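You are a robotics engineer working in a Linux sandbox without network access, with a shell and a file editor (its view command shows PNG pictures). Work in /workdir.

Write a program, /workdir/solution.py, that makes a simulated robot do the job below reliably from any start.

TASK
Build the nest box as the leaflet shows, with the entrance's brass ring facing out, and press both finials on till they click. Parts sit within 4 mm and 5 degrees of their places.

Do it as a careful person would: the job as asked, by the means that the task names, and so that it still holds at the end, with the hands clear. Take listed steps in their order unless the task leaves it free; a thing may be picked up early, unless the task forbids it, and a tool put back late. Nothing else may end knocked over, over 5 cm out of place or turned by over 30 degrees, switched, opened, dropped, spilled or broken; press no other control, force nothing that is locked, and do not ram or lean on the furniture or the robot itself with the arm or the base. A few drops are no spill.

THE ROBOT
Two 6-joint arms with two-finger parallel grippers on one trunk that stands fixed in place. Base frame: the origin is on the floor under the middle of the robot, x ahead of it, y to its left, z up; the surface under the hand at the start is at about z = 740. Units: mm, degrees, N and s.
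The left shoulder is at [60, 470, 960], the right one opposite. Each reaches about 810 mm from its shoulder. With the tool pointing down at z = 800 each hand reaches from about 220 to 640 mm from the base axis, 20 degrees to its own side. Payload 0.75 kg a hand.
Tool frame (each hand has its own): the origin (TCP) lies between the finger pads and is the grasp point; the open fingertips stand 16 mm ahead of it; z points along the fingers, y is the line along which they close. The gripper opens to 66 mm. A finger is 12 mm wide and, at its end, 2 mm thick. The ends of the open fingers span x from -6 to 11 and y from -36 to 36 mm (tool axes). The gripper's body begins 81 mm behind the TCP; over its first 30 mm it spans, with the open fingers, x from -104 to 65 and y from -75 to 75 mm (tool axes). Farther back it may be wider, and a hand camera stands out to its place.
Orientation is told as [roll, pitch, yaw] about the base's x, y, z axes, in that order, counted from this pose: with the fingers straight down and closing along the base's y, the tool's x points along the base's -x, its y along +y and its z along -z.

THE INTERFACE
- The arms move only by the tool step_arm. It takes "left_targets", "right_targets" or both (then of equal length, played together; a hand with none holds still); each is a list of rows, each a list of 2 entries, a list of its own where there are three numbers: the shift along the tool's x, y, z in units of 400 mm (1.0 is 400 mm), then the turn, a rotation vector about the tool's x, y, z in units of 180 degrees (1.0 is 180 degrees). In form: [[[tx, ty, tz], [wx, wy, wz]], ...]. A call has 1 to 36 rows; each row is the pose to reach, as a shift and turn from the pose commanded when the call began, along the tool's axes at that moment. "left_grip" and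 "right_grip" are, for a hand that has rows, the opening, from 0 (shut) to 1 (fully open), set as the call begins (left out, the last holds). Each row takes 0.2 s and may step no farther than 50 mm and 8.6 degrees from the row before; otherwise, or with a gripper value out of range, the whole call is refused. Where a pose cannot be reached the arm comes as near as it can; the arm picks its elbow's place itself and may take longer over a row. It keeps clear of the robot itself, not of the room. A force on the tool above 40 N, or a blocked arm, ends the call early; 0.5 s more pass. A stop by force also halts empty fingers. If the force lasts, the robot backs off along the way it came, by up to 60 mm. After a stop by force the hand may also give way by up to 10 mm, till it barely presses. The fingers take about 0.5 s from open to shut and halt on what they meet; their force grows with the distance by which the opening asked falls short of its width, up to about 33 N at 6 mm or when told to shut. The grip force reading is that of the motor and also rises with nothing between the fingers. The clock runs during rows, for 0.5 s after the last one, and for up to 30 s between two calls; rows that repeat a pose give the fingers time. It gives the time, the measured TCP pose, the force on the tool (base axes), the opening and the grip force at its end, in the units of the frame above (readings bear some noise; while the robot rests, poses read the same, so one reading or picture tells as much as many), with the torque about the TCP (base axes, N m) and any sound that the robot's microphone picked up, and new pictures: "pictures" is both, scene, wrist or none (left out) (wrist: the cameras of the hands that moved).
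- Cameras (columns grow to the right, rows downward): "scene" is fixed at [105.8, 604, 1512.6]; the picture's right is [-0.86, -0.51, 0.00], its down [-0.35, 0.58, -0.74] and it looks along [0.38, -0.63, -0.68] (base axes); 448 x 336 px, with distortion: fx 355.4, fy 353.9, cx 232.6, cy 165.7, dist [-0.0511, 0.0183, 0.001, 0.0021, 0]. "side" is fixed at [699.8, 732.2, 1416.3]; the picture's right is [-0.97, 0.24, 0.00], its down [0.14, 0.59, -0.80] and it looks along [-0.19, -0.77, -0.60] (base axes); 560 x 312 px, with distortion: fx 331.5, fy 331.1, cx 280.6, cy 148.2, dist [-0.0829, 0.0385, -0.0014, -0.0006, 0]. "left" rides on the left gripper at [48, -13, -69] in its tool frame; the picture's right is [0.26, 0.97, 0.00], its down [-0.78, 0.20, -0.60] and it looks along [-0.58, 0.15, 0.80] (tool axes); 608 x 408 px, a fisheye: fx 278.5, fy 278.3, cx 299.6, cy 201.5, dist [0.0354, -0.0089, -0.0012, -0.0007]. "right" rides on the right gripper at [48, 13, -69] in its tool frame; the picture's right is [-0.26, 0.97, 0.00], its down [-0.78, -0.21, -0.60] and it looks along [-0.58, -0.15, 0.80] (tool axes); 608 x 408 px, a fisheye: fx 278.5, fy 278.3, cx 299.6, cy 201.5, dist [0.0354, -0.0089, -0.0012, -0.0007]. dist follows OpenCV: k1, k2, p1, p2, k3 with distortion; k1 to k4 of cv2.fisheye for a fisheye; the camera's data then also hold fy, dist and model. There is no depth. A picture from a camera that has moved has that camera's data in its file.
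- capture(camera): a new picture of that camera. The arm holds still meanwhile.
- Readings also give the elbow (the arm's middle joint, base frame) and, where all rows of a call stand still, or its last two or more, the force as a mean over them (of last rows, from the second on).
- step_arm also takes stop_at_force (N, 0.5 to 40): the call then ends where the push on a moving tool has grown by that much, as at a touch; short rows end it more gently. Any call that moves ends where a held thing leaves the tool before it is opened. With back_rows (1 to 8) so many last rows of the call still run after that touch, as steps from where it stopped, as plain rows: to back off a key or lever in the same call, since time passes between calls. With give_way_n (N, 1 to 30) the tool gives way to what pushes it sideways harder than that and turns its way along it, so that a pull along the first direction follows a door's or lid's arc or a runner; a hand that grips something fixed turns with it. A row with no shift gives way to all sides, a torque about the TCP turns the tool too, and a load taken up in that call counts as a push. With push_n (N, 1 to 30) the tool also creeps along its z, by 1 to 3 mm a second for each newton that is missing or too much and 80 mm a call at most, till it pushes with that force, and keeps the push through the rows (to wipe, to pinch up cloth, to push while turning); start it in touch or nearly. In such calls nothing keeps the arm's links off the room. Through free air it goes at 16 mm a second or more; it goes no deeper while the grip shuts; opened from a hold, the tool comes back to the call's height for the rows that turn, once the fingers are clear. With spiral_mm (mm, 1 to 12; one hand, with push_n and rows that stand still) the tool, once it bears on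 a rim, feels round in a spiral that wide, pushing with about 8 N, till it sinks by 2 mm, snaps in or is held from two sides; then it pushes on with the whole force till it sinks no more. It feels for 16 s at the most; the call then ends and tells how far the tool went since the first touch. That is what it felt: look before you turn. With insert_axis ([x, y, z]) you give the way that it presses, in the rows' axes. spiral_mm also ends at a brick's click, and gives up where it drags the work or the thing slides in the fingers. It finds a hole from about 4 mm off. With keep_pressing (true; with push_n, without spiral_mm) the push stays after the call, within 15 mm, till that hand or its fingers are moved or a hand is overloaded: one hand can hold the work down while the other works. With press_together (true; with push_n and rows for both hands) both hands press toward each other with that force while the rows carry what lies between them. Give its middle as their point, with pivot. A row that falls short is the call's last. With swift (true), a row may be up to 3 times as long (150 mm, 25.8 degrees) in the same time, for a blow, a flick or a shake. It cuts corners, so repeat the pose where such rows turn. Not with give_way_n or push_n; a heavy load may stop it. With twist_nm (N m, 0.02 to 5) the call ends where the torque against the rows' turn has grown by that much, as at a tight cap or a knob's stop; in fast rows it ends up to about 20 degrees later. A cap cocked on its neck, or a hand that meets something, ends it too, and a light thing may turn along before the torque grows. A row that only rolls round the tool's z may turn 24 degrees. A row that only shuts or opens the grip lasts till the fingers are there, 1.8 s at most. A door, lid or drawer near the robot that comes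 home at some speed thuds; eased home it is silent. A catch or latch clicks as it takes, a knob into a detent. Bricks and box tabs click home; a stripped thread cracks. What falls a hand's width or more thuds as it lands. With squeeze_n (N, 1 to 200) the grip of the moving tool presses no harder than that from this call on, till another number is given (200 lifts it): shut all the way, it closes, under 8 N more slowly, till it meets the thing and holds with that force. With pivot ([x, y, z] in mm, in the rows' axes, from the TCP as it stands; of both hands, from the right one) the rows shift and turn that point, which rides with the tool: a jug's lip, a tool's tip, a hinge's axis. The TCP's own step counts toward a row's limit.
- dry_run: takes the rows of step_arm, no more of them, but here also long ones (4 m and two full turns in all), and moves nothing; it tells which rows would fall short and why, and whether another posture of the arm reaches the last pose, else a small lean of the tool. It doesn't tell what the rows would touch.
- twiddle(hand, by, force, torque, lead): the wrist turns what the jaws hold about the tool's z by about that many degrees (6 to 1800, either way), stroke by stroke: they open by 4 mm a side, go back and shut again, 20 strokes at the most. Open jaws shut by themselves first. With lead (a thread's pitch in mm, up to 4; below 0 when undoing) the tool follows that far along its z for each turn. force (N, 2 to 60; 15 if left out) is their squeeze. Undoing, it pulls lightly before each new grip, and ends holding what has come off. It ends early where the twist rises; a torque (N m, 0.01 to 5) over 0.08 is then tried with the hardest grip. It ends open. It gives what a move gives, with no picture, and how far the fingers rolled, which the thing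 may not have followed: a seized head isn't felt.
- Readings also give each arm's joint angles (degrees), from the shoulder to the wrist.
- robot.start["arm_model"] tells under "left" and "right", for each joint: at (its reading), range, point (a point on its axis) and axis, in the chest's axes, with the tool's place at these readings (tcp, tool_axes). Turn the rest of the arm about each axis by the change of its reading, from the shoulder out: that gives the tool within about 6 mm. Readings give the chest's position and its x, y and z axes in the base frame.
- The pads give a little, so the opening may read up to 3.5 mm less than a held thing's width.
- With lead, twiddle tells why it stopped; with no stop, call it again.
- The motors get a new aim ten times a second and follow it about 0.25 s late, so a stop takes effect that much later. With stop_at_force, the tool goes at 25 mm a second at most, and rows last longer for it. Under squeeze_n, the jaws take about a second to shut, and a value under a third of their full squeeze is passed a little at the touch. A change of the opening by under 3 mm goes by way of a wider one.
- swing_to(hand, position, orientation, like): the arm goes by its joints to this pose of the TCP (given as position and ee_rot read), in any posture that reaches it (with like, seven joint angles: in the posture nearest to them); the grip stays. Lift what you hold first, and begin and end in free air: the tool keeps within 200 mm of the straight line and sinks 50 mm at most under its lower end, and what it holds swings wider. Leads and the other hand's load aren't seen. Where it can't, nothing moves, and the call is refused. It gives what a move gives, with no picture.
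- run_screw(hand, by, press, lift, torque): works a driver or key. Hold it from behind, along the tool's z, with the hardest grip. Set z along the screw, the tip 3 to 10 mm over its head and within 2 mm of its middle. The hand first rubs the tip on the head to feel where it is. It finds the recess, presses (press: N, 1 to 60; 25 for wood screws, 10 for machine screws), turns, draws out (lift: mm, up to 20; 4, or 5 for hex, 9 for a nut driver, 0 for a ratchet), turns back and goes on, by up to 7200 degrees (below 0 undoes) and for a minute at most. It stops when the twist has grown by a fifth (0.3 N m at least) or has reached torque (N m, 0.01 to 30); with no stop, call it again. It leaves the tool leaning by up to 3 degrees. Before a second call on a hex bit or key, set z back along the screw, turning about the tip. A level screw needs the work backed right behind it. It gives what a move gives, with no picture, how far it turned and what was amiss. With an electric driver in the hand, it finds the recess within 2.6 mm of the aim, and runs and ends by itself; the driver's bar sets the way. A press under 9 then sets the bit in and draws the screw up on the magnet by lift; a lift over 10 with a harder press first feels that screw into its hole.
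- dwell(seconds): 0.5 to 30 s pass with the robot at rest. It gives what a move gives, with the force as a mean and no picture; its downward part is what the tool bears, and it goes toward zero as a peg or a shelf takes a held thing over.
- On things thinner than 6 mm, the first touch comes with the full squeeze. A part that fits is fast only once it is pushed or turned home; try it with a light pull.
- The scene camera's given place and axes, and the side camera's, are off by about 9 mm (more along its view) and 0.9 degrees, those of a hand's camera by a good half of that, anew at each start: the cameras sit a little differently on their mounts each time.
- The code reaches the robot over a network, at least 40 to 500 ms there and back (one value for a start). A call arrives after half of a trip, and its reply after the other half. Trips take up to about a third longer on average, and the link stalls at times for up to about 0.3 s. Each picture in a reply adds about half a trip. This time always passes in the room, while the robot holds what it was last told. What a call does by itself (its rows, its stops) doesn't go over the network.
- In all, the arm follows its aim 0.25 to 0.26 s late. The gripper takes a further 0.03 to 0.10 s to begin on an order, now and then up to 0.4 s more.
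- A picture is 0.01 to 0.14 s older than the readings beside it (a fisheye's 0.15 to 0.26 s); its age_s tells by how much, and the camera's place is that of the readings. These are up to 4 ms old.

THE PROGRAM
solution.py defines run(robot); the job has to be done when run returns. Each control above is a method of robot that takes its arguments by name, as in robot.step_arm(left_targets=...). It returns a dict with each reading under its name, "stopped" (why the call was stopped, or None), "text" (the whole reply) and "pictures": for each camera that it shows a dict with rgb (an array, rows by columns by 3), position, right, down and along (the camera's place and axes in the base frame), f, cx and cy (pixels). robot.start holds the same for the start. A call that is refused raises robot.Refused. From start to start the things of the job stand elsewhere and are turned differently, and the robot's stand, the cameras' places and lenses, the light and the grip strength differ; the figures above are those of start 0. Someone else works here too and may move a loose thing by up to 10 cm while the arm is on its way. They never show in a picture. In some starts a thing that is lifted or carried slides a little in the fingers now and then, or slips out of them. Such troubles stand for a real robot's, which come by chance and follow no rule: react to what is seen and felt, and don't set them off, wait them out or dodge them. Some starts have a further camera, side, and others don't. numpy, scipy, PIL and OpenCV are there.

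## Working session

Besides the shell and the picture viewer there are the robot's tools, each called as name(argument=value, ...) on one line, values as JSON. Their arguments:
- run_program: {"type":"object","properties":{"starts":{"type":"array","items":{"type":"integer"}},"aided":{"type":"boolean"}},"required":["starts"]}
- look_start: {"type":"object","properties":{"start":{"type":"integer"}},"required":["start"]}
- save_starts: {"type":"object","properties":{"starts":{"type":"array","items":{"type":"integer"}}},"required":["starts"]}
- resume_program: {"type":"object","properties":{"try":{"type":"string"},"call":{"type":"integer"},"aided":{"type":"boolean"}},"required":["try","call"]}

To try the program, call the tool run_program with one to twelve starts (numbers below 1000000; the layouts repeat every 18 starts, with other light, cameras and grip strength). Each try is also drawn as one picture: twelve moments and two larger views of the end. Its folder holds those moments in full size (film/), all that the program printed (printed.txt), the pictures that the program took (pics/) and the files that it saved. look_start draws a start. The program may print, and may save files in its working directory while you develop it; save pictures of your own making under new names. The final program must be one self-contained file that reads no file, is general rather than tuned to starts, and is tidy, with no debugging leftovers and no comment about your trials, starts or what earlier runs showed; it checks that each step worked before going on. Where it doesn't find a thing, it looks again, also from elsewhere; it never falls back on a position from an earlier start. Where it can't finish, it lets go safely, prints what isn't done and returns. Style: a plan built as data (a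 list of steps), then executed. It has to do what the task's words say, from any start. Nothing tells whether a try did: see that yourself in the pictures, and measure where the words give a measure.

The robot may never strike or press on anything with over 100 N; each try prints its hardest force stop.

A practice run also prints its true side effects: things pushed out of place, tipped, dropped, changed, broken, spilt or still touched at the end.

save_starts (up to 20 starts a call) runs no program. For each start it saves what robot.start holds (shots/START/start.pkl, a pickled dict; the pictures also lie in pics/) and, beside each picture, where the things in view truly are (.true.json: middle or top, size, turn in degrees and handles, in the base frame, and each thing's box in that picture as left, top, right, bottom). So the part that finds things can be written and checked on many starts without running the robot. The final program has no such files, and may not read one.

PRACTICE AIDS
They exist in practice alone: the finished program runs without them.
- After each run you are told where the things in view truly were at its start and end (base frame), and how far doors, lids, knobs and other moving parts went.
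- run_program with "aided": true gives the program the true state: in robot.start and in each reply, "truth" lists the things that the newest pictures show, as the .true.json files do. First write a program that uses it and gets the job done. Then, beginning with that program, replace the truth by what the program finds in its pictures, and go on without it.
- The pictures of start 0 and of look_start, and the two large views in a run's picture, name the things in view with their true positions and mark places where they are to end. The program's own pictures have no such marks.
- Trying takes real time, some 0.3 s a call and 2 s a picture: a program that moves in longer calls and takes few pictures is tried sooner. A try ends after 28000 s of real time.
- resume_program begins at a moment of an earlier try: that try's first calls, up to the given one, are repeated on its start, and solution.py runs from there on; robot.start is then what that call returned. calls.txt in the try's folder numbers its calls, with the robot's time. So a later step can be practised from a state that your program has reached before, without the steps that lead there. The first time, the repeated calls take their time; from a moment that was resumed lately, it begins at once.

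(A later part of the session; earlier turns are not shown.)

```bash
cd /workdir; ls; ls src dev runs; wc -l src/*.py dev/*.py; cat src/a_head.py
```

```text
__pycache__
dev
layouts.txt
pics
runs
shots
solution.py
src
start0
v
dev:
a1.py
a2.py
a3.py
a4.py
a5.py
aid.py
b3.pkl
b3b.pkl
base.py
bundle.py
cams3.pkl
dbg.py
e1.py
e2.py
e3.py
e4.py
expl.py
f1.py
f2.py
f3.py
fake.py
fing.pkl
fit0.py
kin0.py
lib.py
mk.sh
mont.py
off.py
pshapes.py
shape.py
t1.py
t2.py
tri.py
truths.pkl

runs:
002_start2
003_start1
004_start1
004_start3
005_start1

src:
a_head.py
b_shape.py
c_kin.py
d_world.py
f_paths.py
g_drive.py
h_grips.py
i_skills.py
   106 src/a_head.py
   207 src/b_shape.py
   131 src/c_kin.py
   325 src/d_world.py
   115 src/f_paths.py
   139 src/g_drive.py
   146 src/h_grips.py
   148 src/i_skills.py
    16 dev/a1.py
     4 dev/a2.py
    18 dev/a3.py
    24 dev/a4.py
    35 dev/a5.py
    27 dev/aid.py
    55 dev/base.py
    53 dev/bundle.py
    52 dev/dbg.py
    45 dev/e1.py
    32 dev/e2.py
    46 dev/e3.py
     5 dev/e4.py
    40 dev/expl.py
     6 dev/f1.py
    21 dev/f2.py
    69 dev/f3.py
    29 dev/fake.py
    82 dev/fit0.py
    25 dev/kin0.py
    30 dev/lib.py
    14 dev/mont.py
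    53 dev/off.py
    45 dev/pshapes.py
   116 dev/shape.py
    12 dev/t1.py
     8 dev/t2.py
    21 dev/tri.py
  2300 total
"""Builds the nest box. Lengths are in mm, angles in degrees, poses are 4 x 4 matrices."""
import itertools
import math

import cv2
import numpy as np
from scipy.spatial import ConvexHull, cKDTree

TABLE, OPEN = 740.0, 66.0
DOWN = np.diag([-1.0, 1.0, -1.0])
UP = np.array([0.0, 0.0, 1.0])


class Trouble(Exception):
    """A step did not work out."""


# ---------------------------------------------------------------- geometry

def norm(v):
    return np.linalg.norm(v, axis=-1)


def unit(v):
    v = np.asarray(v, float)
    return v / (norm(v)[..., None] + 1e-12)


def turn(vector):
    return cv2.Rodrigues(np.radians(np.asarray(vector, float)))[0]


def turn_of(R):
    return np.degrees(cv2.Rodrigues(np.ascontiguousarray(R[:3, :3]))[0].ravel())


def rx(angle):
    c, s = math.cos(math.radians(angle)), math.sin(math.radians(angle))
    return np.array([[1, 0, 0], [0, c, -s], [0, s, c]])


def ry(angle):
    c, s = math.cos(math.radians(angle)), math.sin(math.radians(angle))
    return np.array([[c, 0, s], [0, 1, 0], [-s, 0, c]])


def rz(angle):
    c, s = math.cos(math.radians(angle)), math.sin(math.radians(angle))
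    return np.array([[c, -s, 0], [s, c, 0], [0, 0, 1]])


def pose(place=(0, 0, 0), R=None):
    T = np.eye(4)
    T[:3, 3] = place
    if R is not None:
        T[:3, :3] = R
    return T


def inv(T):
    return pose(-T[:3, :3].T @ T[:3, 3], T[:3, :3].T)


def apply(T, points):
    return np.asarray(points, float) @ T[:3, :3].T + T[:3, 3]


def shifted(T, by):
    return pose(by) @ T


def nudge(twist):
    return pose(twist[:3], turn(twist[3:]))


def twist_of(T):
    return np.concatenate([T[:3, 3], turn_of(T)])


def adjoint(T):
    """Takes a small twist from the frame T to the frame that T is given in."""
    A = np.zeros((6, 6))
    A[:3, :3] = A[3:, 3:] = T[:3, :3]
    A[:3, 3:] = np.radians(np.cross(T[:3, 3], T[:3, :3].T).T)
    return A


def blend(A, B, part):
    return pose(A[:3, 3] + part * (B[:3, 3] - A[:3, 3]), A[:3, :3] @ turn(part * turn_of(inv(A) @ B)))


def yaw_of(T):
    return math.degrees(math.atan2(T[1, 0], T[0, 0]))


def tilt_of(T):
    return math.degrees(math.acos(min(1.0, T[2, 2])))


def circle(centre, axis, radius, count):
    axis = unit(axis)
    u = unit(np.cross(axis, [1, 0, 0] if abs(axis[0]) < 0.9 else [0, 1, 0]))
    angle = np.arange(count)[:, None] * 2 * math.pi / count
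    return np.asarray(centre, float) + radius * (np.cos(angle) * u + np.sin(angle) * np.cross(axis, u))
```

```bash
cd /workdir; cat src/b_shape.py
```

```text
# ---------------------------------------------------------------- shapes

class Shape:
    """Convex solids, which hide and collide, with the sharp edges and turned profiles that a camera sees."""

    def __init__(self):
        self.hulls, self.lines, self.turned = [], [], []

    def solid(self, corners):
        self.hulls.append(np.asarray(corners, float))
        return self

    def path(self, points, closed=True):
        points = np.asarray(points, float)
        self.lines += list(zip(points, np.roll(points, -1, 0)))[:None if closed else -1]
        return self

    def prism(self, outline, low, high, axes=(0, 1, 2), solid=True, edges=True, upright=None):
        ends = np.zeros((2, len(outline), 3))
        ends[:, :, list(axes[:2])] = outline
        ends[:, :, axes[2]] = [[low], [high]]
        if solid:
            self.solid(np.vstack(ends))
        if edges:
            self.path(ends[0]).path(ends[1])
            self.lines += [(ends[0, i], ends[1, i]) for i in upright or range(len(outline))]
        return self

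    def box(self, low, high, **how):
        outline = [(low[0], low[1]), (high[0], low[1]), (high[0], high[1]), (low[0], high[1])]
        return self.prism(outline, low[2], high[2], **how)

    def ring(self, centre, axis, radius, count=12):
        return self.path(circle(centre, axis, radius / math.cos(math.pi / count / 1.2), count))

    def lathe(self, origin, axis, profile, rims=()):
        origin, axis = np.asarray(origin, float), unit(axis)
        for (r0, h0), (r1, h1) in zip(profile, profile[1:]):
            if h1 != h0:
                self.turned.append((origin + axis * h0, origin + axis * h1, r0, r1))
                self.solid(np.vstack([circle(origin + axis * h, axis, r, 8) for r, h in ((r0, h0), (r1, h1))]))
        for i in rims:
            self.ring(origin + axis * profile[i][1], axis, profile[i][0])
        return self

    def finish(self, spacing=9.0):
        planes, skin = [], []
        for corners in self.hulls:
            hull = ConvexHull(corners)
            planes.append(hull.equations[np.unique(hull.equations.round(4), axis=0, return_index=True)[1]])
            for i, j in zip(*np.nonzero(hull.neighbors > np.arange(len(hull.neighbors))[:, None])):
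                if hull.equations[i, :3] @ hull.equations[hull.neighbors[i, j], :3] < 0.99:
                    a, b = corners[np.delete(hull.simplices[i], j)]
                    skin.append(np.linspace(a, b, 2 + int(norm(b - a) / spacing)))
        skin = np.vstack(skin)
        self.skin = skin[np.unique((skin / 3).round(), axis=0, return_index=True)[1]]
        self.planes = np.vstack(planes)
        self.first = np.cumsum([0] + [len(p) for p in planes])[:-1]
        self.corners = np.vstack(self.hulls)
        self.low, self.high = self.corners.min(0), self.corners.max(0)
        self.middle, self.radius = (self.low + self.high) / 2, norm(self.high - self.low) / 2
        self.lines = np.array(self.lines).reshape(-1, 2, 3)
        return self

    def edges(self, eye):
        """The sharp edges, and the outlines of the turned pieces as seen from eye."""
        lines = [self.lines]
        for a, b, r0, r1 in self.turned:
            axis = unit(b - a)
            up = (eye - a) @ axis
            out = eye - a - up * axis
            cos = (r0 + (r1 - r0) / norm(b - a) * up) / (norm(out) + 1e-9)
            for sign in (-1, 1):
                n = unit(out) * cos + sign * np.cross(axis, unit(out)) * math.sqrt(max(0.0, 1 - cos * cos))
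                lines.append([[a + r0 * n, b + r1 * n]] if abs(cos) < 0.98 else [[a, a]])
        return np.vstack(lines)

    def outline(self, eye, step):
        """Points on the edges, step radians apart, with their tangents and the number of their edge."""
        lines = self.edges(eye)
        span = lines[:, 1] - lines[:, 0]
        length = norm(span)
        count = np.maximum(1, np.round(length / (step * norm(lines.mean(1) - eye)))).astype(int) * (length > 0.1)
        edge = np.repeat(np.arange(len(lines)), count)
        part = (np.arange(len(edge)) - (np.cumsum(count) - count)[edge] + 0.5) / count[edge]
        return lines[edge, 0] + span[edge] * part[:, None], unit(span[edge]), edge

    def hides(self, eye, points, margin=-0.25):
        """Which of the points lie behind this shape."""
        ray = points - eye
        ray[np.abs(ray) < 1e-9] = 1e-9
        a, b = (self.low - 1 - abs(margin) - eye) / ray, (self.high + 1 + abs(margin) - eye) / ray
        near = np.minimum(a, b).max(1).clip(0) < np.maximum(a, b).min(1).clip(None, 1)
        if near.any():
            rate = ray[near] @ self.planes[:, :3].T
            rate[np.abs(rate) < 1e-9] = 1e-9
            t = (margin - self.planes[:, :3] @ eye - self.planes[:, 3]) / rate
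            enter = np.maximum.reduceat(np.where(rate < 0, t, 0.0), self.first, axis=1)
            leave = np.minimum.reduceat(np.where(rate > 0, t, 1.0), self.first, axis=1)
            near[near] = (enter.clip(0) < leave.clip(None, 1)).any(1)
        return near

    def gap(self, points, within=30.0):
        """About how far the nearest of the points lies outside this shape, up to within."""
        points = points[((points > self.low - within) & (points < self.high + within)).all(1)]
        if not len(points):
            return within
        heights = points @ self.planes[:, :3].T + self.planes[:, 3]
        return min(within, np.maximum.reduceat(heights, self.first, axis=1).min())


def cut_corners(half_x, low, high, cut):
    return [(cut - half_x, low), (half_x - cut, low), (half_x, low + cut), (half_x, high - cut),
            (half_x - cut, high), (cut - half_x, high), (-half_x, high - cut), (-half_x, low + cut)]


PITCH = 56.0
CORNERS = [(PITCH, PITCH), (-PITCH, PITCH), (-PITCH, -PITCH), (PITCH, -PITCH)]


def floor_shape():
    shape = Shape().prism(cut_corners(80, -80, 80, 4), 0, 18)
    for x, y in CORNERS:
        shape.path([(x + u, y + v, 18) for u, v in ((8, 8), (8, -8), (-8, -8), (-8, 8))])
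    return shape


def post_shape():
    """The origin is at the shoulder; the grooves face +x and +y."""
    w, d = 4.3, 8.0
    outline = [(-14, -14), (14, -14), (14, -w), (d, -w), (d, w), (14, w),
               (14, 14), (w, 14), (w, d), (-w, d), (-w, 14), (-14, 14)]
    shape = Shape().prism(outline, 0, 140, solid=False, upright=[0, 1, 2, 5, 6, 7, 10, 11])
    for high in ((d, d), (14, -w), (-w, 14)):
        shape.box((-14, -14, 0), (*high, 140), edges=False)
    shape.box((w, w, 0), (14, 14, 140), edges=False).box((-7.7, -7.7, -16), (7.7, 7.7, 0), edges=False)
    return shape.lathe((0, 0, 140), UP, [(3.9, 0), (3.9, 9.5), (2.2, 12)], rims=[0])


def wall_shape(entrance):
    """The brass ring is on the -y face."""
    shape = Shape().prism(cut_corners(47.5, 0, 139, 1.5), -4, 4, axes=(0, 2, 1), upright=[1, 2, 3, 4, 5, 6, 7, 0])
    if entrance:
        shape.ring((0, -4.3, 102), (0, 1, 0), 25.3, 24)
        for y in (-4, 4):
            shape.ring((0, y, 102), (0, 1, 0), 13.5, 16).ring((0, y, 60), (0, 1, 0), 3.9)
    return shape


def gable_shape():
    shape = Shape().prism([(-70, 0), (70, 0), (70, 16), (15, 71), (-15, 71), (-70, 16)], -12, 12, axes=(0, 2, 1))
    shape.lathe((0, 0, 71), UP, [(3.85, 0), (3.85, 29), (2.6, 32)], rims=[0])
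    for side in (1, -1):
        shape.lathe((side * 53.9, 0, 32.1), (side, 0, 1), [(3.8, 0), (3.8, 12), (2, 15)], rims=[0])
    return shape


ROOF_HOLE = 55.0


def roof_shape():
    shape = Shape().box((-88, -5, 0), (88, 5, 110))
    for x, y in itertools.product((-PITCH, PITCH), (-5, 5)):
        shape.ring((x, y, ROOF_HOLE), (0, 1, 0), 4)
    return shape


def ridge_shape():
    outline = [(-13.5, 0), (13.5, 0), (23, 9.2), (23, 12.8), (14, 22), (-14, 22), (-23, 12.8), (-23, 9.2)]
    shape = Shape().prism(outline, -88, 88, axes=(1, 2, 0))
    return shape.ring((-PITCH, 0, 22), UP, 3.9).ring((PITCH, 0, 22), UP, 3.9)


def finger_shape(side):
    """A finger whose tip lies at y = 0."""
    def mirrored(points):
        return np.array(points, float) * [1, side, 1]
    tip = [(8, 0.2, 15.5), (-2, 0.2, 15.5), (8, 1.9, 15.5), (-2, 1.9, 15.5)]
    shape = Shape().solid(mirrored(tip + [(-27.1, 7.1, -55), (19.2, 6, -40), (19.2, 25.8, -40), (-24, 20, -55),
                                          (15, 7, -55), (15, 27, -55)]))
    shape.solid(mirrored(np.vstack([circle((19.9, y, -49.4), (0, 1, 0), 8, 8) for y in (6, 27)])))
    shape.solid(mirrored(list(itertools.product((-20, 22), (8, 30), (-82, -55)))))
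    return shape.path(mirrored([(-19.6, 5.0, -34), tip[1], tip[0]]), False).path(
        mirrored([tip[2], (16.7, 20.4, -27.5)]), False)


def palm_shape():
    shape = Shape().box((-32, -62, -135), (32, 62, -81), edges=False)
    shape.box((-104, -30, -140), (-30, 30, -81), edges=False).box((30, -32, -105), (65, 32, -72), edges=False)
    return shape.box((-35, -35, -235), (35, 35, -135), edges=False)


SHAPES = {name: shape.finish() for name, shape in {
    'floor': floor_shape(), 'post': post_shape(), 'wall': wall_shape(False), 'entrance': wall_shape(True),
    'gable': gable_shape(), 'roof': roof_shape(), 'ridge': ridge_shape(),
    'finial': Shape().lathe((0, 0, 0), UP, [(10.6, 0), (10.6, 11.5), (6, 13.7), (11.7, 20.7), (9.9, 27.9), (0.5, 33)],
                            rims=[0, 1, 3, 4]),
    'perch': Shape().lathe((0, 0, 0), (-1, 0, 0), [(2.4, -16), (3.6, -14), (3.6, 0), (6.6, 0), (6.6, 30), (4.5, 34)],
                           rims=[0, 3, 5]),
    'post rack': Shape().box((-125, -25, 0), (125, 25, 20)),
    'wall rack': Shape().box((-55, -96, 0), (55, 96, 28)),
    'roof rack': Shape().box((-60, -47, 0), (60, 47, 28)),
    'finger+': finger_shape(1), 'finger-': finger_shape(-1), 'palm': palm_shape(),
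    'link': Shape().box((-28, -28, -20), (28, 28, 310), edges=False),
}.items()}
```

```bash
cd /workdir; cat src/c_kin.py
```

```text
# ---------------------------------------------------------------- the arms' geometry

UPPER, BEND, FORE, HAND = math.hypot(300, 60), math.degrees(math.atan2(60, 300)), 300.0, 199.8
LOWEST = np.array([-170.0, -95.0, 26.0, -165.0, 16.0, -168.0])
HIGHEST = np.array([170.0, 67.0, 170.0, 165.0, 121.0, 168.0])
LEVER = np.array([9.0, 9.0, 7.0, 3.0, 3.5, 1.5])
ARM_DOUBT = np.array([3, 3, 2, 0.3, 0.3, 0.3] + [1.5, 1.2, 1.2, 2, 2, 2] + [0.25] * 3 + [4, 4, 4, 0.3, 0.3, 0.3]
                     + [0.45, 0.45, 0.45, 0.1, 0.1, 0.1])
BASE, ZERO, SAG, MOUNT, WOBBLE = slice(0, 6), slice(6, 12), slice(12, 15), slice(15, 21), slice(21, 27)


class Arm:
    """Joint angles are those of the motors; error holds what parts the true hand and its camera from them."""

    def __init__(self, name, start, first):
        self.name, self.side = name, -1.0 if name == 'left' else 1.0
        self.shoulder = np.array([60.0, -470.0 * self.side, 960.0])
        self.slot = slice(first, first + len(ARM_DOUBT))
        self.error = np.zeros(len(ARM_DOUBT))
        self.lens = inv(self.read_pose(start)) @ camera_pose(start['pictures'][name])
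        self.read(start)
        self.held = None

    def read_pose(self, reply):
        roll, pitch, yaw = reply[self.name + '_ee_rot']
        return pose(reply[self.name + '_position'], rz(yaw) @ ry(pitch) @ rx(roll) @ DOWN)

    def read(self, reply):
        read = np.array(reply[self.name + '_joint angles'])[[0, 1, 3, 4, 5, 6]]
        q = self.solve_plain(self.read_pose(reply))
        self.q = q if (np.abs(q - read) < 1.5).all() else read
        self.width = reply[self.name + '_gripper_width']
        self.force = np.array(reply.get(self.name + '_mean force', reply[self.name + '_force']))

    def chain(self, q):
        """The joints' places and axes, and the tool's pose, for a flawless arm."""
        A = rz(self.side * q[0])
        elbow = self.shoulder + A @ ry(q[1] + BEND)[:, 2] * UPPER
        B = A @ ry(q[1] + q[2])
        wrist = elbow + B[:, 2] * FORE
        C = B @ rz(self.side * q[3]) @ ry(q[4])
        places = np.array([self.shoulder, self.shoulder, elbow, wrist, wrist, wrist])
        axes = np.array([self.side * UP, A[:, 1], A[:, 1], self.side * B[:, 2], C[:, 1], self.side * C[:, 2]])
        return places, axes, pose(wrist + C[:, 2] * HAND, C @ rz(self.side * q[5]))

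    def solve_plain(self, T):
        """The joint angles of a flawless arm for one pose or many; not a number where out of reach."""
        w = T[..., :3, 3] - HAND * T[..., :3, 2] - self.shoulder
        d = norm(w)
        d = np.where((d > 50) & (d < UPPER + FORE - 0.5), d, np.nan)
        heading, lean = np.arctan2(w[..., 1], w[..., 0]), np.arccos(w[..., 2] / d)
        upper = lean - np.arccos((UPPER ** 2 + d * d - FORE ** 2) / (2 * UPPER * d)) - math.radians(BEND)
        fore = lean + np.arccos((FORE ** 2 + d * d - UPPER ** 2) / (2 * FORE * d))
        c, s, cf, sf = (f(angle)[..., None] for angle in (heading, fore) for f in (np.cos, np.sin))
        out, y = c * T[..., 0, :3] + s * T[..., 1, :3], c * T[..., 1, :3] - s * T[..., 0, :3]
        x, z = cf * out - sf * T[..., 2, :3], sf * out + cf * T[..., 2, :3]
        q = [self.side * heading, upper, fore - upper, self.side * np.arctan2(y[..., 2], x[..., 2]),
             np.arccos(z[..., 2].clip(-1, 1)), self.side * np.arctan2(z[..., 1], -z[..., 0])]
        return np.degrees(np.stack(q, -1))

    @staticmethod
    def loads(q):
        """How much the arm's weight bends each of three joints."""
        q = np.radians(q)
        upper, fore = np.sin(q[..., 1] + math.radians(BEND)), np.sin(q[..., 1] + q[..., 2])
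        hand = np.sin(q[..., 1] + q[..., 2] + q[..., 4])
        L = np.zeros(q.shape + (3,))
        L[..., 1, 0], L[..., 2, 1], L[..., 4, 2] = 0.8 * upper + 0.5 * fore + 0.1 * hand, fore + 0.2 * hand, hand
        return L

    def offsets(self, q):
        return self.error[ZERO] + self.loads(q) @ self.error[SAG]

    def stand(self):
        return pose(self.shoulder) @ nudge(self.error[BASE]) @ pose(-self.shoulder)

    def tool(self, q=None):
        q = self.q if q is None else q
        return self.stand() @ self.chain(q + self.offsets(q))[2] @ nudge(self.error[WOBBLE])

    def mount(self):
        return self.lens @ nudge(self.error[MOUNT])

    def camera(self, q=None):
        return self.tool(q) @ self.mount()

    def solve_all(self, T):
        """The motor angles that truly bring the tool to each pose."""
        q = self.solve_plain(inv(self.stand()) @ T @ inv(nudge(self.error[WOBBLE])))
        return q - self.offsets(q)

    def solve(self, T, spare=0.0):
        q = self.solve_all(T)
        return q if ((q >= LOWEST + spare) & (q <= HIGHEST - spare)).all() else None

    def strain(self, T):
        """For each pose, a price that rises near the joints' limits and is endless past them."""
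        q = self.solve_all(T)
        room = np.minimum(q - LOWEST, HIGHEST - q)
        price = ((1 - room / [20, 10, 35, 25, 25, 25]).clip(0) ** 2).sum(-1) * 10 + np.abs(q[..., 3]) / 90
        return np.where((room > 2).all(-1), price, np.inf)

    def rates(self, q, about):
        """How a degree of each joint shifts the point about and turns the tool, in the base's axes."""
        places, axes, _ = self.chain(q + self.offsets(q))
        return np.vstack([np.radians(np.cross(axes, about - places)).T, axes.T])

    def sway(self, size):
        """How the tool's twist in the base frame follows from the state."""
        J = np.zeros((6, size))
        own = J[:, self.slot]
        own[:, BASE], own[:, ZERO] = adjoint(pose(self.shoulder)), self.rates(self.q, np.zeros(3))
        own[:, SAG], own[:, WOBBLE] = own[:, ZERO] @ self.loads(self.q), adjoint(self.tool())
        return J

    def hand(self, T, width):
        return [(SHAPES['finger+'], T @ pose((0, width / 2, 0))), (SHAPES['finger-'], T @ pose((0, -width / 2, 0))),
                (SHAPES['palm'], T)]

    def links(self, q):
        places, axes, _ = self.chain(q + self.offsets(q))
        along = unit(np.diff(places[1:4], axis=0))
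        return [(SHAPES['link'], pose(p, np.array([np.cross(axes[1], z), axes[1], z]).T))
                for p, z in zip(places[1:3], along)]


def aim(place, heading, tilt=0.0, roll=0.0):
    """A tool pose whose fingers lean from straight down toward heading; roll 180 puts the camera on top."""
    return pose(place, rz(heading) @ ry(-tilt) @ DOWN @ rz(roll))
```

```bash
cd /workdir; cat src/d_world.py
```

```text
# ---------------------------------------------------------------- pictures

def camera_pose(picture):
    u, _, vt = np.linalg.svd(np.array([picture['right'], picture['down'], picture['along']], float).T)
    return pose(picture['position'], u @ vt)


class Shot:
    """A picture from a hand's fisheye camera."""

    def __init__(self, picture):
        self.rgb, self.k = picture['rgb'], picture['dist']
        self.focal = np.array([picture['f'], picture['fy']])
        self.centre = np.array([picture['cx'], picture['cy']])
        self.size = np.array(self.rgb.shape[1::-1])
        self.image = cv2.GaussianBlur(self.rgb.astype(np.float32), (0, 0), 0.6)
        self.image = 16 * np.sqrt(self.image + 20)
        self.blurred = {}

    def project(self, points):
        k = self.k
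        r = np.hypot(points[..., 0], points[..., 1]) + 1e-9
        t = np.arctan2(r, points[..., 2])
        s = np.minimum(t * t, 2.0)
        scale = t * (1 + s * (k[0] + s * (k[1] + s * (k[2] + s * k[3])))) / r
        return points[..., :2] * scale[..., None] * self.focal + self.centre

    def rays(self, pixels):
        k = self.k
        flat = (np.asarray(pixels, float) - self.centre) / self.focal
        t = d = norm(flat) + 1e-9
        for _ in range(6):
            s = t * t
            t = d / (1 + s * (k[0] + s * (k[1] + s * (k[2] + s * k[3]))))
        return np.concatenate([flat * (np.sin(t) / d)[..., None], np.cos(t)[..., None]], -1)

    def inside(self, pixels):
        return ((pixels > 4) & (pixels < self.size - 5)).all(-1) & (norm(pixels - self.centre) < 292)

    @staticmethod
    def sample(image, pixels):
        return cv2.remap(image, pixels.astype(np.float32), None, cv2.INTER_LINEAR)

    def grain(self, blur):
        """The edges' directions as doubled angles, as long as the edge is clear."""
        if not self.blurred:
            gx, gy = cv2.Sobel(self.image, -1, 1, 0) / 8, cv2.Sobel(self.image, -1, 0, 1) / 8
            power = (gx * gx + gy * gy).sum(2) + 50
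            self.blurred[0] = np.dstack([(gx * gx - gy * gy).sum(2) / power, 2 * (gx * gy).sum(2) / power])
        if blur not in self.blurred:
            self.blurred[blur] = cv2.GaussianBlur(self.blurred[0], (0, 0), blur)
        return self.blurred[blur]

    def crossings(self, pixels, normals, reach):
        """The offsets and strengths of the three clearest edges across each pixel."""
        steps = np.arange(-reach - 1, reach + 1.01, 0.5)
        line = pixels[:, None] + normals[:, None] * steps[:, None]
        along = (normals[:, ::-1] * [1.3, -1.3])[:, None]
        profile = sum(self.sample(self.image, line + k * along) for k in (-1, 0, 1)) / 3
        slope = norm(profile[:, 2:] - profile[:, :-2])
        a, b, c = slope[:, :-2], slope[:, 1:-1], slope[:, 2:]
        strength = np.where((b > a) & (b >= c) & (b > 3), b, 0)
        offset = steps[2:-2] + 0.25 * (a - c) / np.minimum(a - 2 * b + c, -1e-6)
        best = np.argsort(-strength, 1)[:, :3]
        return np.take_along_axis(offset, best, 1), np.take_along_axis(strength, best, 1)


class Trace:
    """The visible edge points of one shape in one picture, and how they move with its twist in the camera's frame."""

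    def __init__(self, shot, shape, T, screens, step):
        points, tangents, self.edge = shape.outline(inv(T)[:3, 3], step)
        points, tangents = apply(T, points), tangents @ T[:3, :3].T
        self.pixels = shot.project(points)
        along = shot.project(points + 0.1 * tangents) - self.pixels
        keep = shot.inside(self.pixels) & (norm(along) * norm(points) > 0.02 * shot.focal[0]) & (norm(points) > 15)
        for screen, back, margin in screens:
            if keep.any():
                keep[keep] = ~screen.hides(back[:3, 3], apply(back, points[keep]), margin)
        self.points, self.pixels, self.edge = points[keep], self.pixels[keep], self.edge[keep]
        self.normals = unit(along[keep, ::-1] * [-1, 1])
        flow = np.stack([shot.project(self.points + d) - self.pixels for d in 0.01 * np.eye(3)], -1) / 0.01
        self.flow = np.concatenate([flow, np.radians(np.cross(self.points[:, None], flow))], -1)
        self.rate = np.einsum('ni,nij->nj', self.normals, self.flow)
        self.weight = 1 / (1 + np.bincount(self.edge)[self.edge] / 5.0) if keep.any() else np.zeros(0)

    def __len__(self):
        return len(self.edge)

    def spread(self, doubt):
        """By how many pixels the edges may be off, given the twist's covariance."""
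        return math.sqrt(max(0.0, np.percentile(((self.rate @ doubt) * self.rate).sum(1), 85)))

    def match(self, moved, width):
        miss = self.offsets - moved[:, None]
        trust = self.strengths ** 2 / (self.strengths ** 2 + 50) / (1 + (miss / width) ** 2) ** 2
        rows, best = np.arange(len(miss)), trust.argmax(1)
        return self.offsets[rows, best], trust[rows, best] * self.weight


def root(covariance):
    values, vectors = np.linalg.eigh(covariance)
    return vectors * np.sqrt(values.clip(0))


def sweep(shot, traces, doubt, spread):
    """Searches the twist, drawn from the covariance doubt, that lays the traces on the picture's edges."""
    pick = slice(None, None, 1 + sum(map(len, traces)) // 350)
    pixels, normals, flow = (np.concatenate([getattr(t, key) for t in traces])[pick]
                             for key in ('pixels', 'normals', 'flow'))
    doubled = np.stack([normals[:, 0] ** 2 - normals[:, 1] ** 2, 2 * normals[:, 0] * normals[:, 1]], -1)
    scale = root(doubt)
    flow = (flow.reshape(-1, 6) @ scale).T.astype(np.float32)
    random = np.random.default_rng(0)
    best, size = np.zeros((1, 6)), 1.3
    while True:
        blur = 4 if size * spread > 8 else 2 if size * spread > 2.5 else 1
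        count = 700 if len(best) > 1 else int(min(4000, 500 + 200 * spread))
        tries = best[random.integers(len(best), size=count)] + size * random.normal(size=(count, 6))
        tries[:len(best)] = best
        places = (tries.astype(np.float32) @ flow).reshape(count, -1, 2) + pixels.astype(np.float32)
        seen = shot.sample(shot.grain(blur), places).reshape(count, -1) @ doubled.ravel().astype(np.float32)
        score = seen / len(pixels) * blur ** 0.7 - 0.004 * (tries ** 2).sum(1)
        best = tries[np.argsort(-score)[:12]]
        if size * spread < 0.8:
            return scale @ best[0]
        size *= 0.55


# ---------------------------------------------------------------- what is where

ON_TABLE = np.array([1, 1, 0.02, 0.01, 0.01, 1])


class Body:
    """A thing whose pose is given in its holder's frame: the room, an arm's tool or another body."""

    def __init__(self, kind, first):
        self.kind, self.shape, self.slot = kind, SHAPES[kind], slice(first, first + 6)
        self.holder, self.local = None, np.eye(4)
        self.fit, self.seen, self.placed = 0.0, 0, False

    def pose(self):
        if self.holder is None:
            return self.local
        return (self.holder.tool() if isinstance(self.holder, Arm) else self.holder.pose()) @ self.local

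    def middle(self):
        return apply(self.pose(), self.shape.middle)

    def carrier(self):
        return self.holder.carrier() if isinstance(self.holder, Body) else self.holder

    def sway(self, size):
        J = np.zeros((6, size)) if self.holder is None else self.holder.sway(size)
        J[:, self.slot] = adjoint(self.pose())
        return J


class World:
    """A Kalman filter over the arms' errors and the bodies' poses, fed by edges in the hands' pictures."""

    def __init__(self, start):
        self.arms = [Arm(name, start, i * len(ARM_DOUBT)) for i, name in enumerate(('left', 'right'))]
        self.cov = np.diag(np.tile(ARM_DOUBT, 2) ** 2)
        self.bodies = []

    def other(self, arm):
        return self.arms[arm is self.arms[0]]

    def of_kind(self, *kinds):
        return [body for body in self.bodies if body.kind in kinds]

    def add(self, kind, local, doubt, holder=None):
        body = Body(kind, len(self.cov))
        self.cov = np.pad(self.cov, (0, 6))
        self.bodies.append(body)
        self.put(body, local, doubt, holder)
        return body

    def put(self, body, local, doubt, holder=None, about=None):
        body.local, body.holder = local, holder
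        self.cov[body.slot], self.cov[:, body.slot] = 0, 0
        self.loosen(body, doubt, about)

    def loosen(self, body, doubt, about=None):
        """Adds doubt, given in the frame about that rides with the body."""
        A = np.eye(6) if about is None else adjoint(about)
        self.cov[body.slot, body.slot] += A @ np.diag(np.square(doubt)) @ A.T

    def hand_over(self, body, holder):
        """Gives the body a new holder and leaves it where it is."""
        size, T = len(self.cov), body.pose()
        J = body.sway(size) - (0 if holder is None else holder.sway(size))
        F = np.eye(size)
        F[body.slot] = adjoint(inv(T)) @ J
        self.cov = F @ self.cov @ F.T
        body.holder, body.local = holder, np.eye(4)
        body.local = inv(body.pose()) @ T

    def read(self, reply):
        for arm in self.arms:
            before = arm.q
            arm.read(reply)
            keep = math.exp(-np.abs(arm.q - before).max() / 25 - 0.03)
            rows = np.arange(arm.slot.start, arm.slot.stop)[WOBBLE]
            arm.error[WOBBLE] *= keep
            self.cov[rows] *= keep
            self.cov[:, rows] *= keep
            self.cov[rows, rows] += (1 - keep ** 2) * ARM_DOUBT[WOBBLE] ** 2

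    def state(self):
        return [arm.error for arm in self.arms], [body.local for body in self.bodies]

    def set_state(self, state, change):
        for arm, error in zip(self.arms, state[0]):
            arm.error = error + change[arm.slot]
        for body, local in zip(self.bodies, state[1]):
            body.local = local @ nudge(change[body.slot])

    def link(self, arm, body):
        """How the body's twist in the arm's camera frame follows from the state; None stands for the room."""
        size = len(self.cov)
        J = (0 if body is None else body.sway(size)) - arm.sway(size)
        J = adjoint(inv(arm.camera())) @ J
        J[:, arm.slot][:, MOUNT] -= np.eye(6)
        return J

    def screens(self, arm, camera=None):
        """All that may hide something from the arm's camera."""
        other, C = self.other(arm), arm.camera() if camera is None else camera
        things = [(body.shape, body.pose(), -0.25) for body in self.bodies]
        things += [(shape, T, 1.0) for shape, T in arm.hand(C @ inv(arm.mount()), arm.width)[:2]]
        things += [(shape, T, 2.0) for shape, T in other.hand(other.tool(), other.width) + other.links(other.q)]
        return [(shape, inv(T) @ C, margin) for shape, T, margin in things]

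    def traces(self, arm, shot, bodies, step=0.014):
        back, screens, found = inv(arm.camera()), self.screens(arm), {}
        for body in bodies:
            if isinstance(body, Body):
                found[body] = Trace(shot, body.shape, back @ body.pose(), screens, step)
            else:
                shape, T = arm.hand(inv(arm.mount()), arm.width)[body]
                found[body] = Trace(shot, shape, T, [s for s in screens if s[2] < 0 or s[2] > 1], 2 * step)
        return {body: trace for body, trace in found.items() if len(trace) >= 8}

    def adjust(self, arm, shot, bodies, guess, widths):
        """Fits the state to the edges of these bodies (0 and 1 are the arm's fingers), starting from guess."""
        state, size = self.state(), len(self.cov)
        change, cov, traces = guess, self.cov, {}
        for width in widths:
            self.set_state(state, change)
            traces = self.traces(arm, shot, bodies)
            if not traces:
                break
            links = {body: self.link(arm, body if isinstance(body, Body) else arm) for body in traces}
            discount_crowded(list(traces.values()))
            for trace in traces.values():
                trace.offsets, trace.strengths = shot.crossings(trace.pixels, trace.normals, max(3, int(3 * width)))
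            start = change
            for _ in range(4):
                H, g = np.zeros((size, size)), np.zeros(size)
                for body, trace in traces.items():
                    A = links[body]
                    moved = trace.rate @ (A @ (change - start))
                    offset, trust = trace.match(moved, width)
                    weighted = trace.rate.T * trust / max(0.5, 0.5 * width) ** 2
                    H += A.T @ (weighted @ trace.rate) @ A
                    g += A.T @ (weighted @ offset)
                    near = (np.abs(trace.offsets - moved[:, None]) < 1) & (trace.strengths > 4)
                    trace.fit = np.average(near.any(1), weights=trace.clear)
                cov = np.linalg.solve(np.eye(size) + self.cov @ H, self.cov)
                change = cov @ (g + H @ start)
        self.set_state(state, np.zeros(size))
        return change, (cov + cov.T) / 2, traces

    def see(self, arm, shot, least=0.5):
        """Takes in a picture. Each body in view gets a fit: the share of its edges that were found."""
        state, change, cov = self.state(), np.zeros(len(self.cov)), self.cov
        traces = self.traces(arm, shot, [0, 1] + self.bodies, 0.025)
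        links = {body: self.link(arm, body if isinstance(body, Body) else arm) for body in traces}
        room = self.link(arm, None)
        fingers = [body for body in (0, 1) if body in traces]
        standing = [body for body in traces if body not in fingers and body.carrier() is None
                    and traces[body].spread((links[body] - room) @ cov @ (links[body] - room).T) < 4]
        groups = [fingers, standing] + [[body] for body in traces if body not in fingers]
        for group in filter(None, groups):
            A = links[max(group, key=lambda body: len(traces[body]))]
            doubt = A @ cov @ A.T
            spread = np.median([traces[body].spread(doubt) for body in group])
            if spread > 1.2:
                self.set_state(state, change)
                now = list(self.traces(arm, shot, group, 0.02).values())
                if now:
                    twist = sweep(shot, now, doubt, spread)
                    info = sum(t.rate.T @ t.rate / len(t) for t in now) * 8
                    gain = cov @ A.T @ np.linalg.solve(np.eye(6) + info @ doubt, info)
                    change = change + cov @ A.T @ np.linalg.solve(doubt + 1e-6 * np.eye(6), twist)
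                    cov = cov - gain @ A @ cov
        self.set_state(state, np.zeros(len(cov)))
        change, cov, traces = self.adjust(arm, shot, list(traces), change, (2.0, 1.2, 0.8))
        good = [body for body, trace in traces.items() if trace.fit >= least]
        for body in self.bodies:
            body.fit, body.seen = (traces[body].fit, len(traces[body])) if body in traces else (0.0, 0)
        if len(good) < len(traces):
            change, cov, _ = self.adjust(arm, shot, good, change, (1.2, 0.8))
        if good:
            self.set_state(state, change)
            self.cov = cov
        return good


def discount_crowded(traces):
    """Edges that run side by side within a few pixels blur into each other and count for little."""
    pixels, normals = (np.concatenate([getattr(t, key) for t in traces]) for key in ('pixels', 'normals'))
    edge = np.concatenate([t.edge + 1000 * k for k, t in enumerate(traces)])
    i, j = cKDTree(pixels).query_pairs(4.0, output_type='ndarray').T
    across = np.abs(((pixels[j] - pixels[i]) * normals[i]).sum(1))
    close = (edge[i] != edge[j]) & (np.abs((normals[i] * normals[j]).sum(1)) > 0.85) & (across > 0.7) & (across < 3)
    clear = np.ones(len(edge))
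    clear[i[close]] = clear[j[close]] = 0.1
    for trace, part in zip(traces, np.split(clear, np.cumsum([len(t) for t in traces])[:-1])):
        trace.clear, trace.weight = part, trace.weight * part
```

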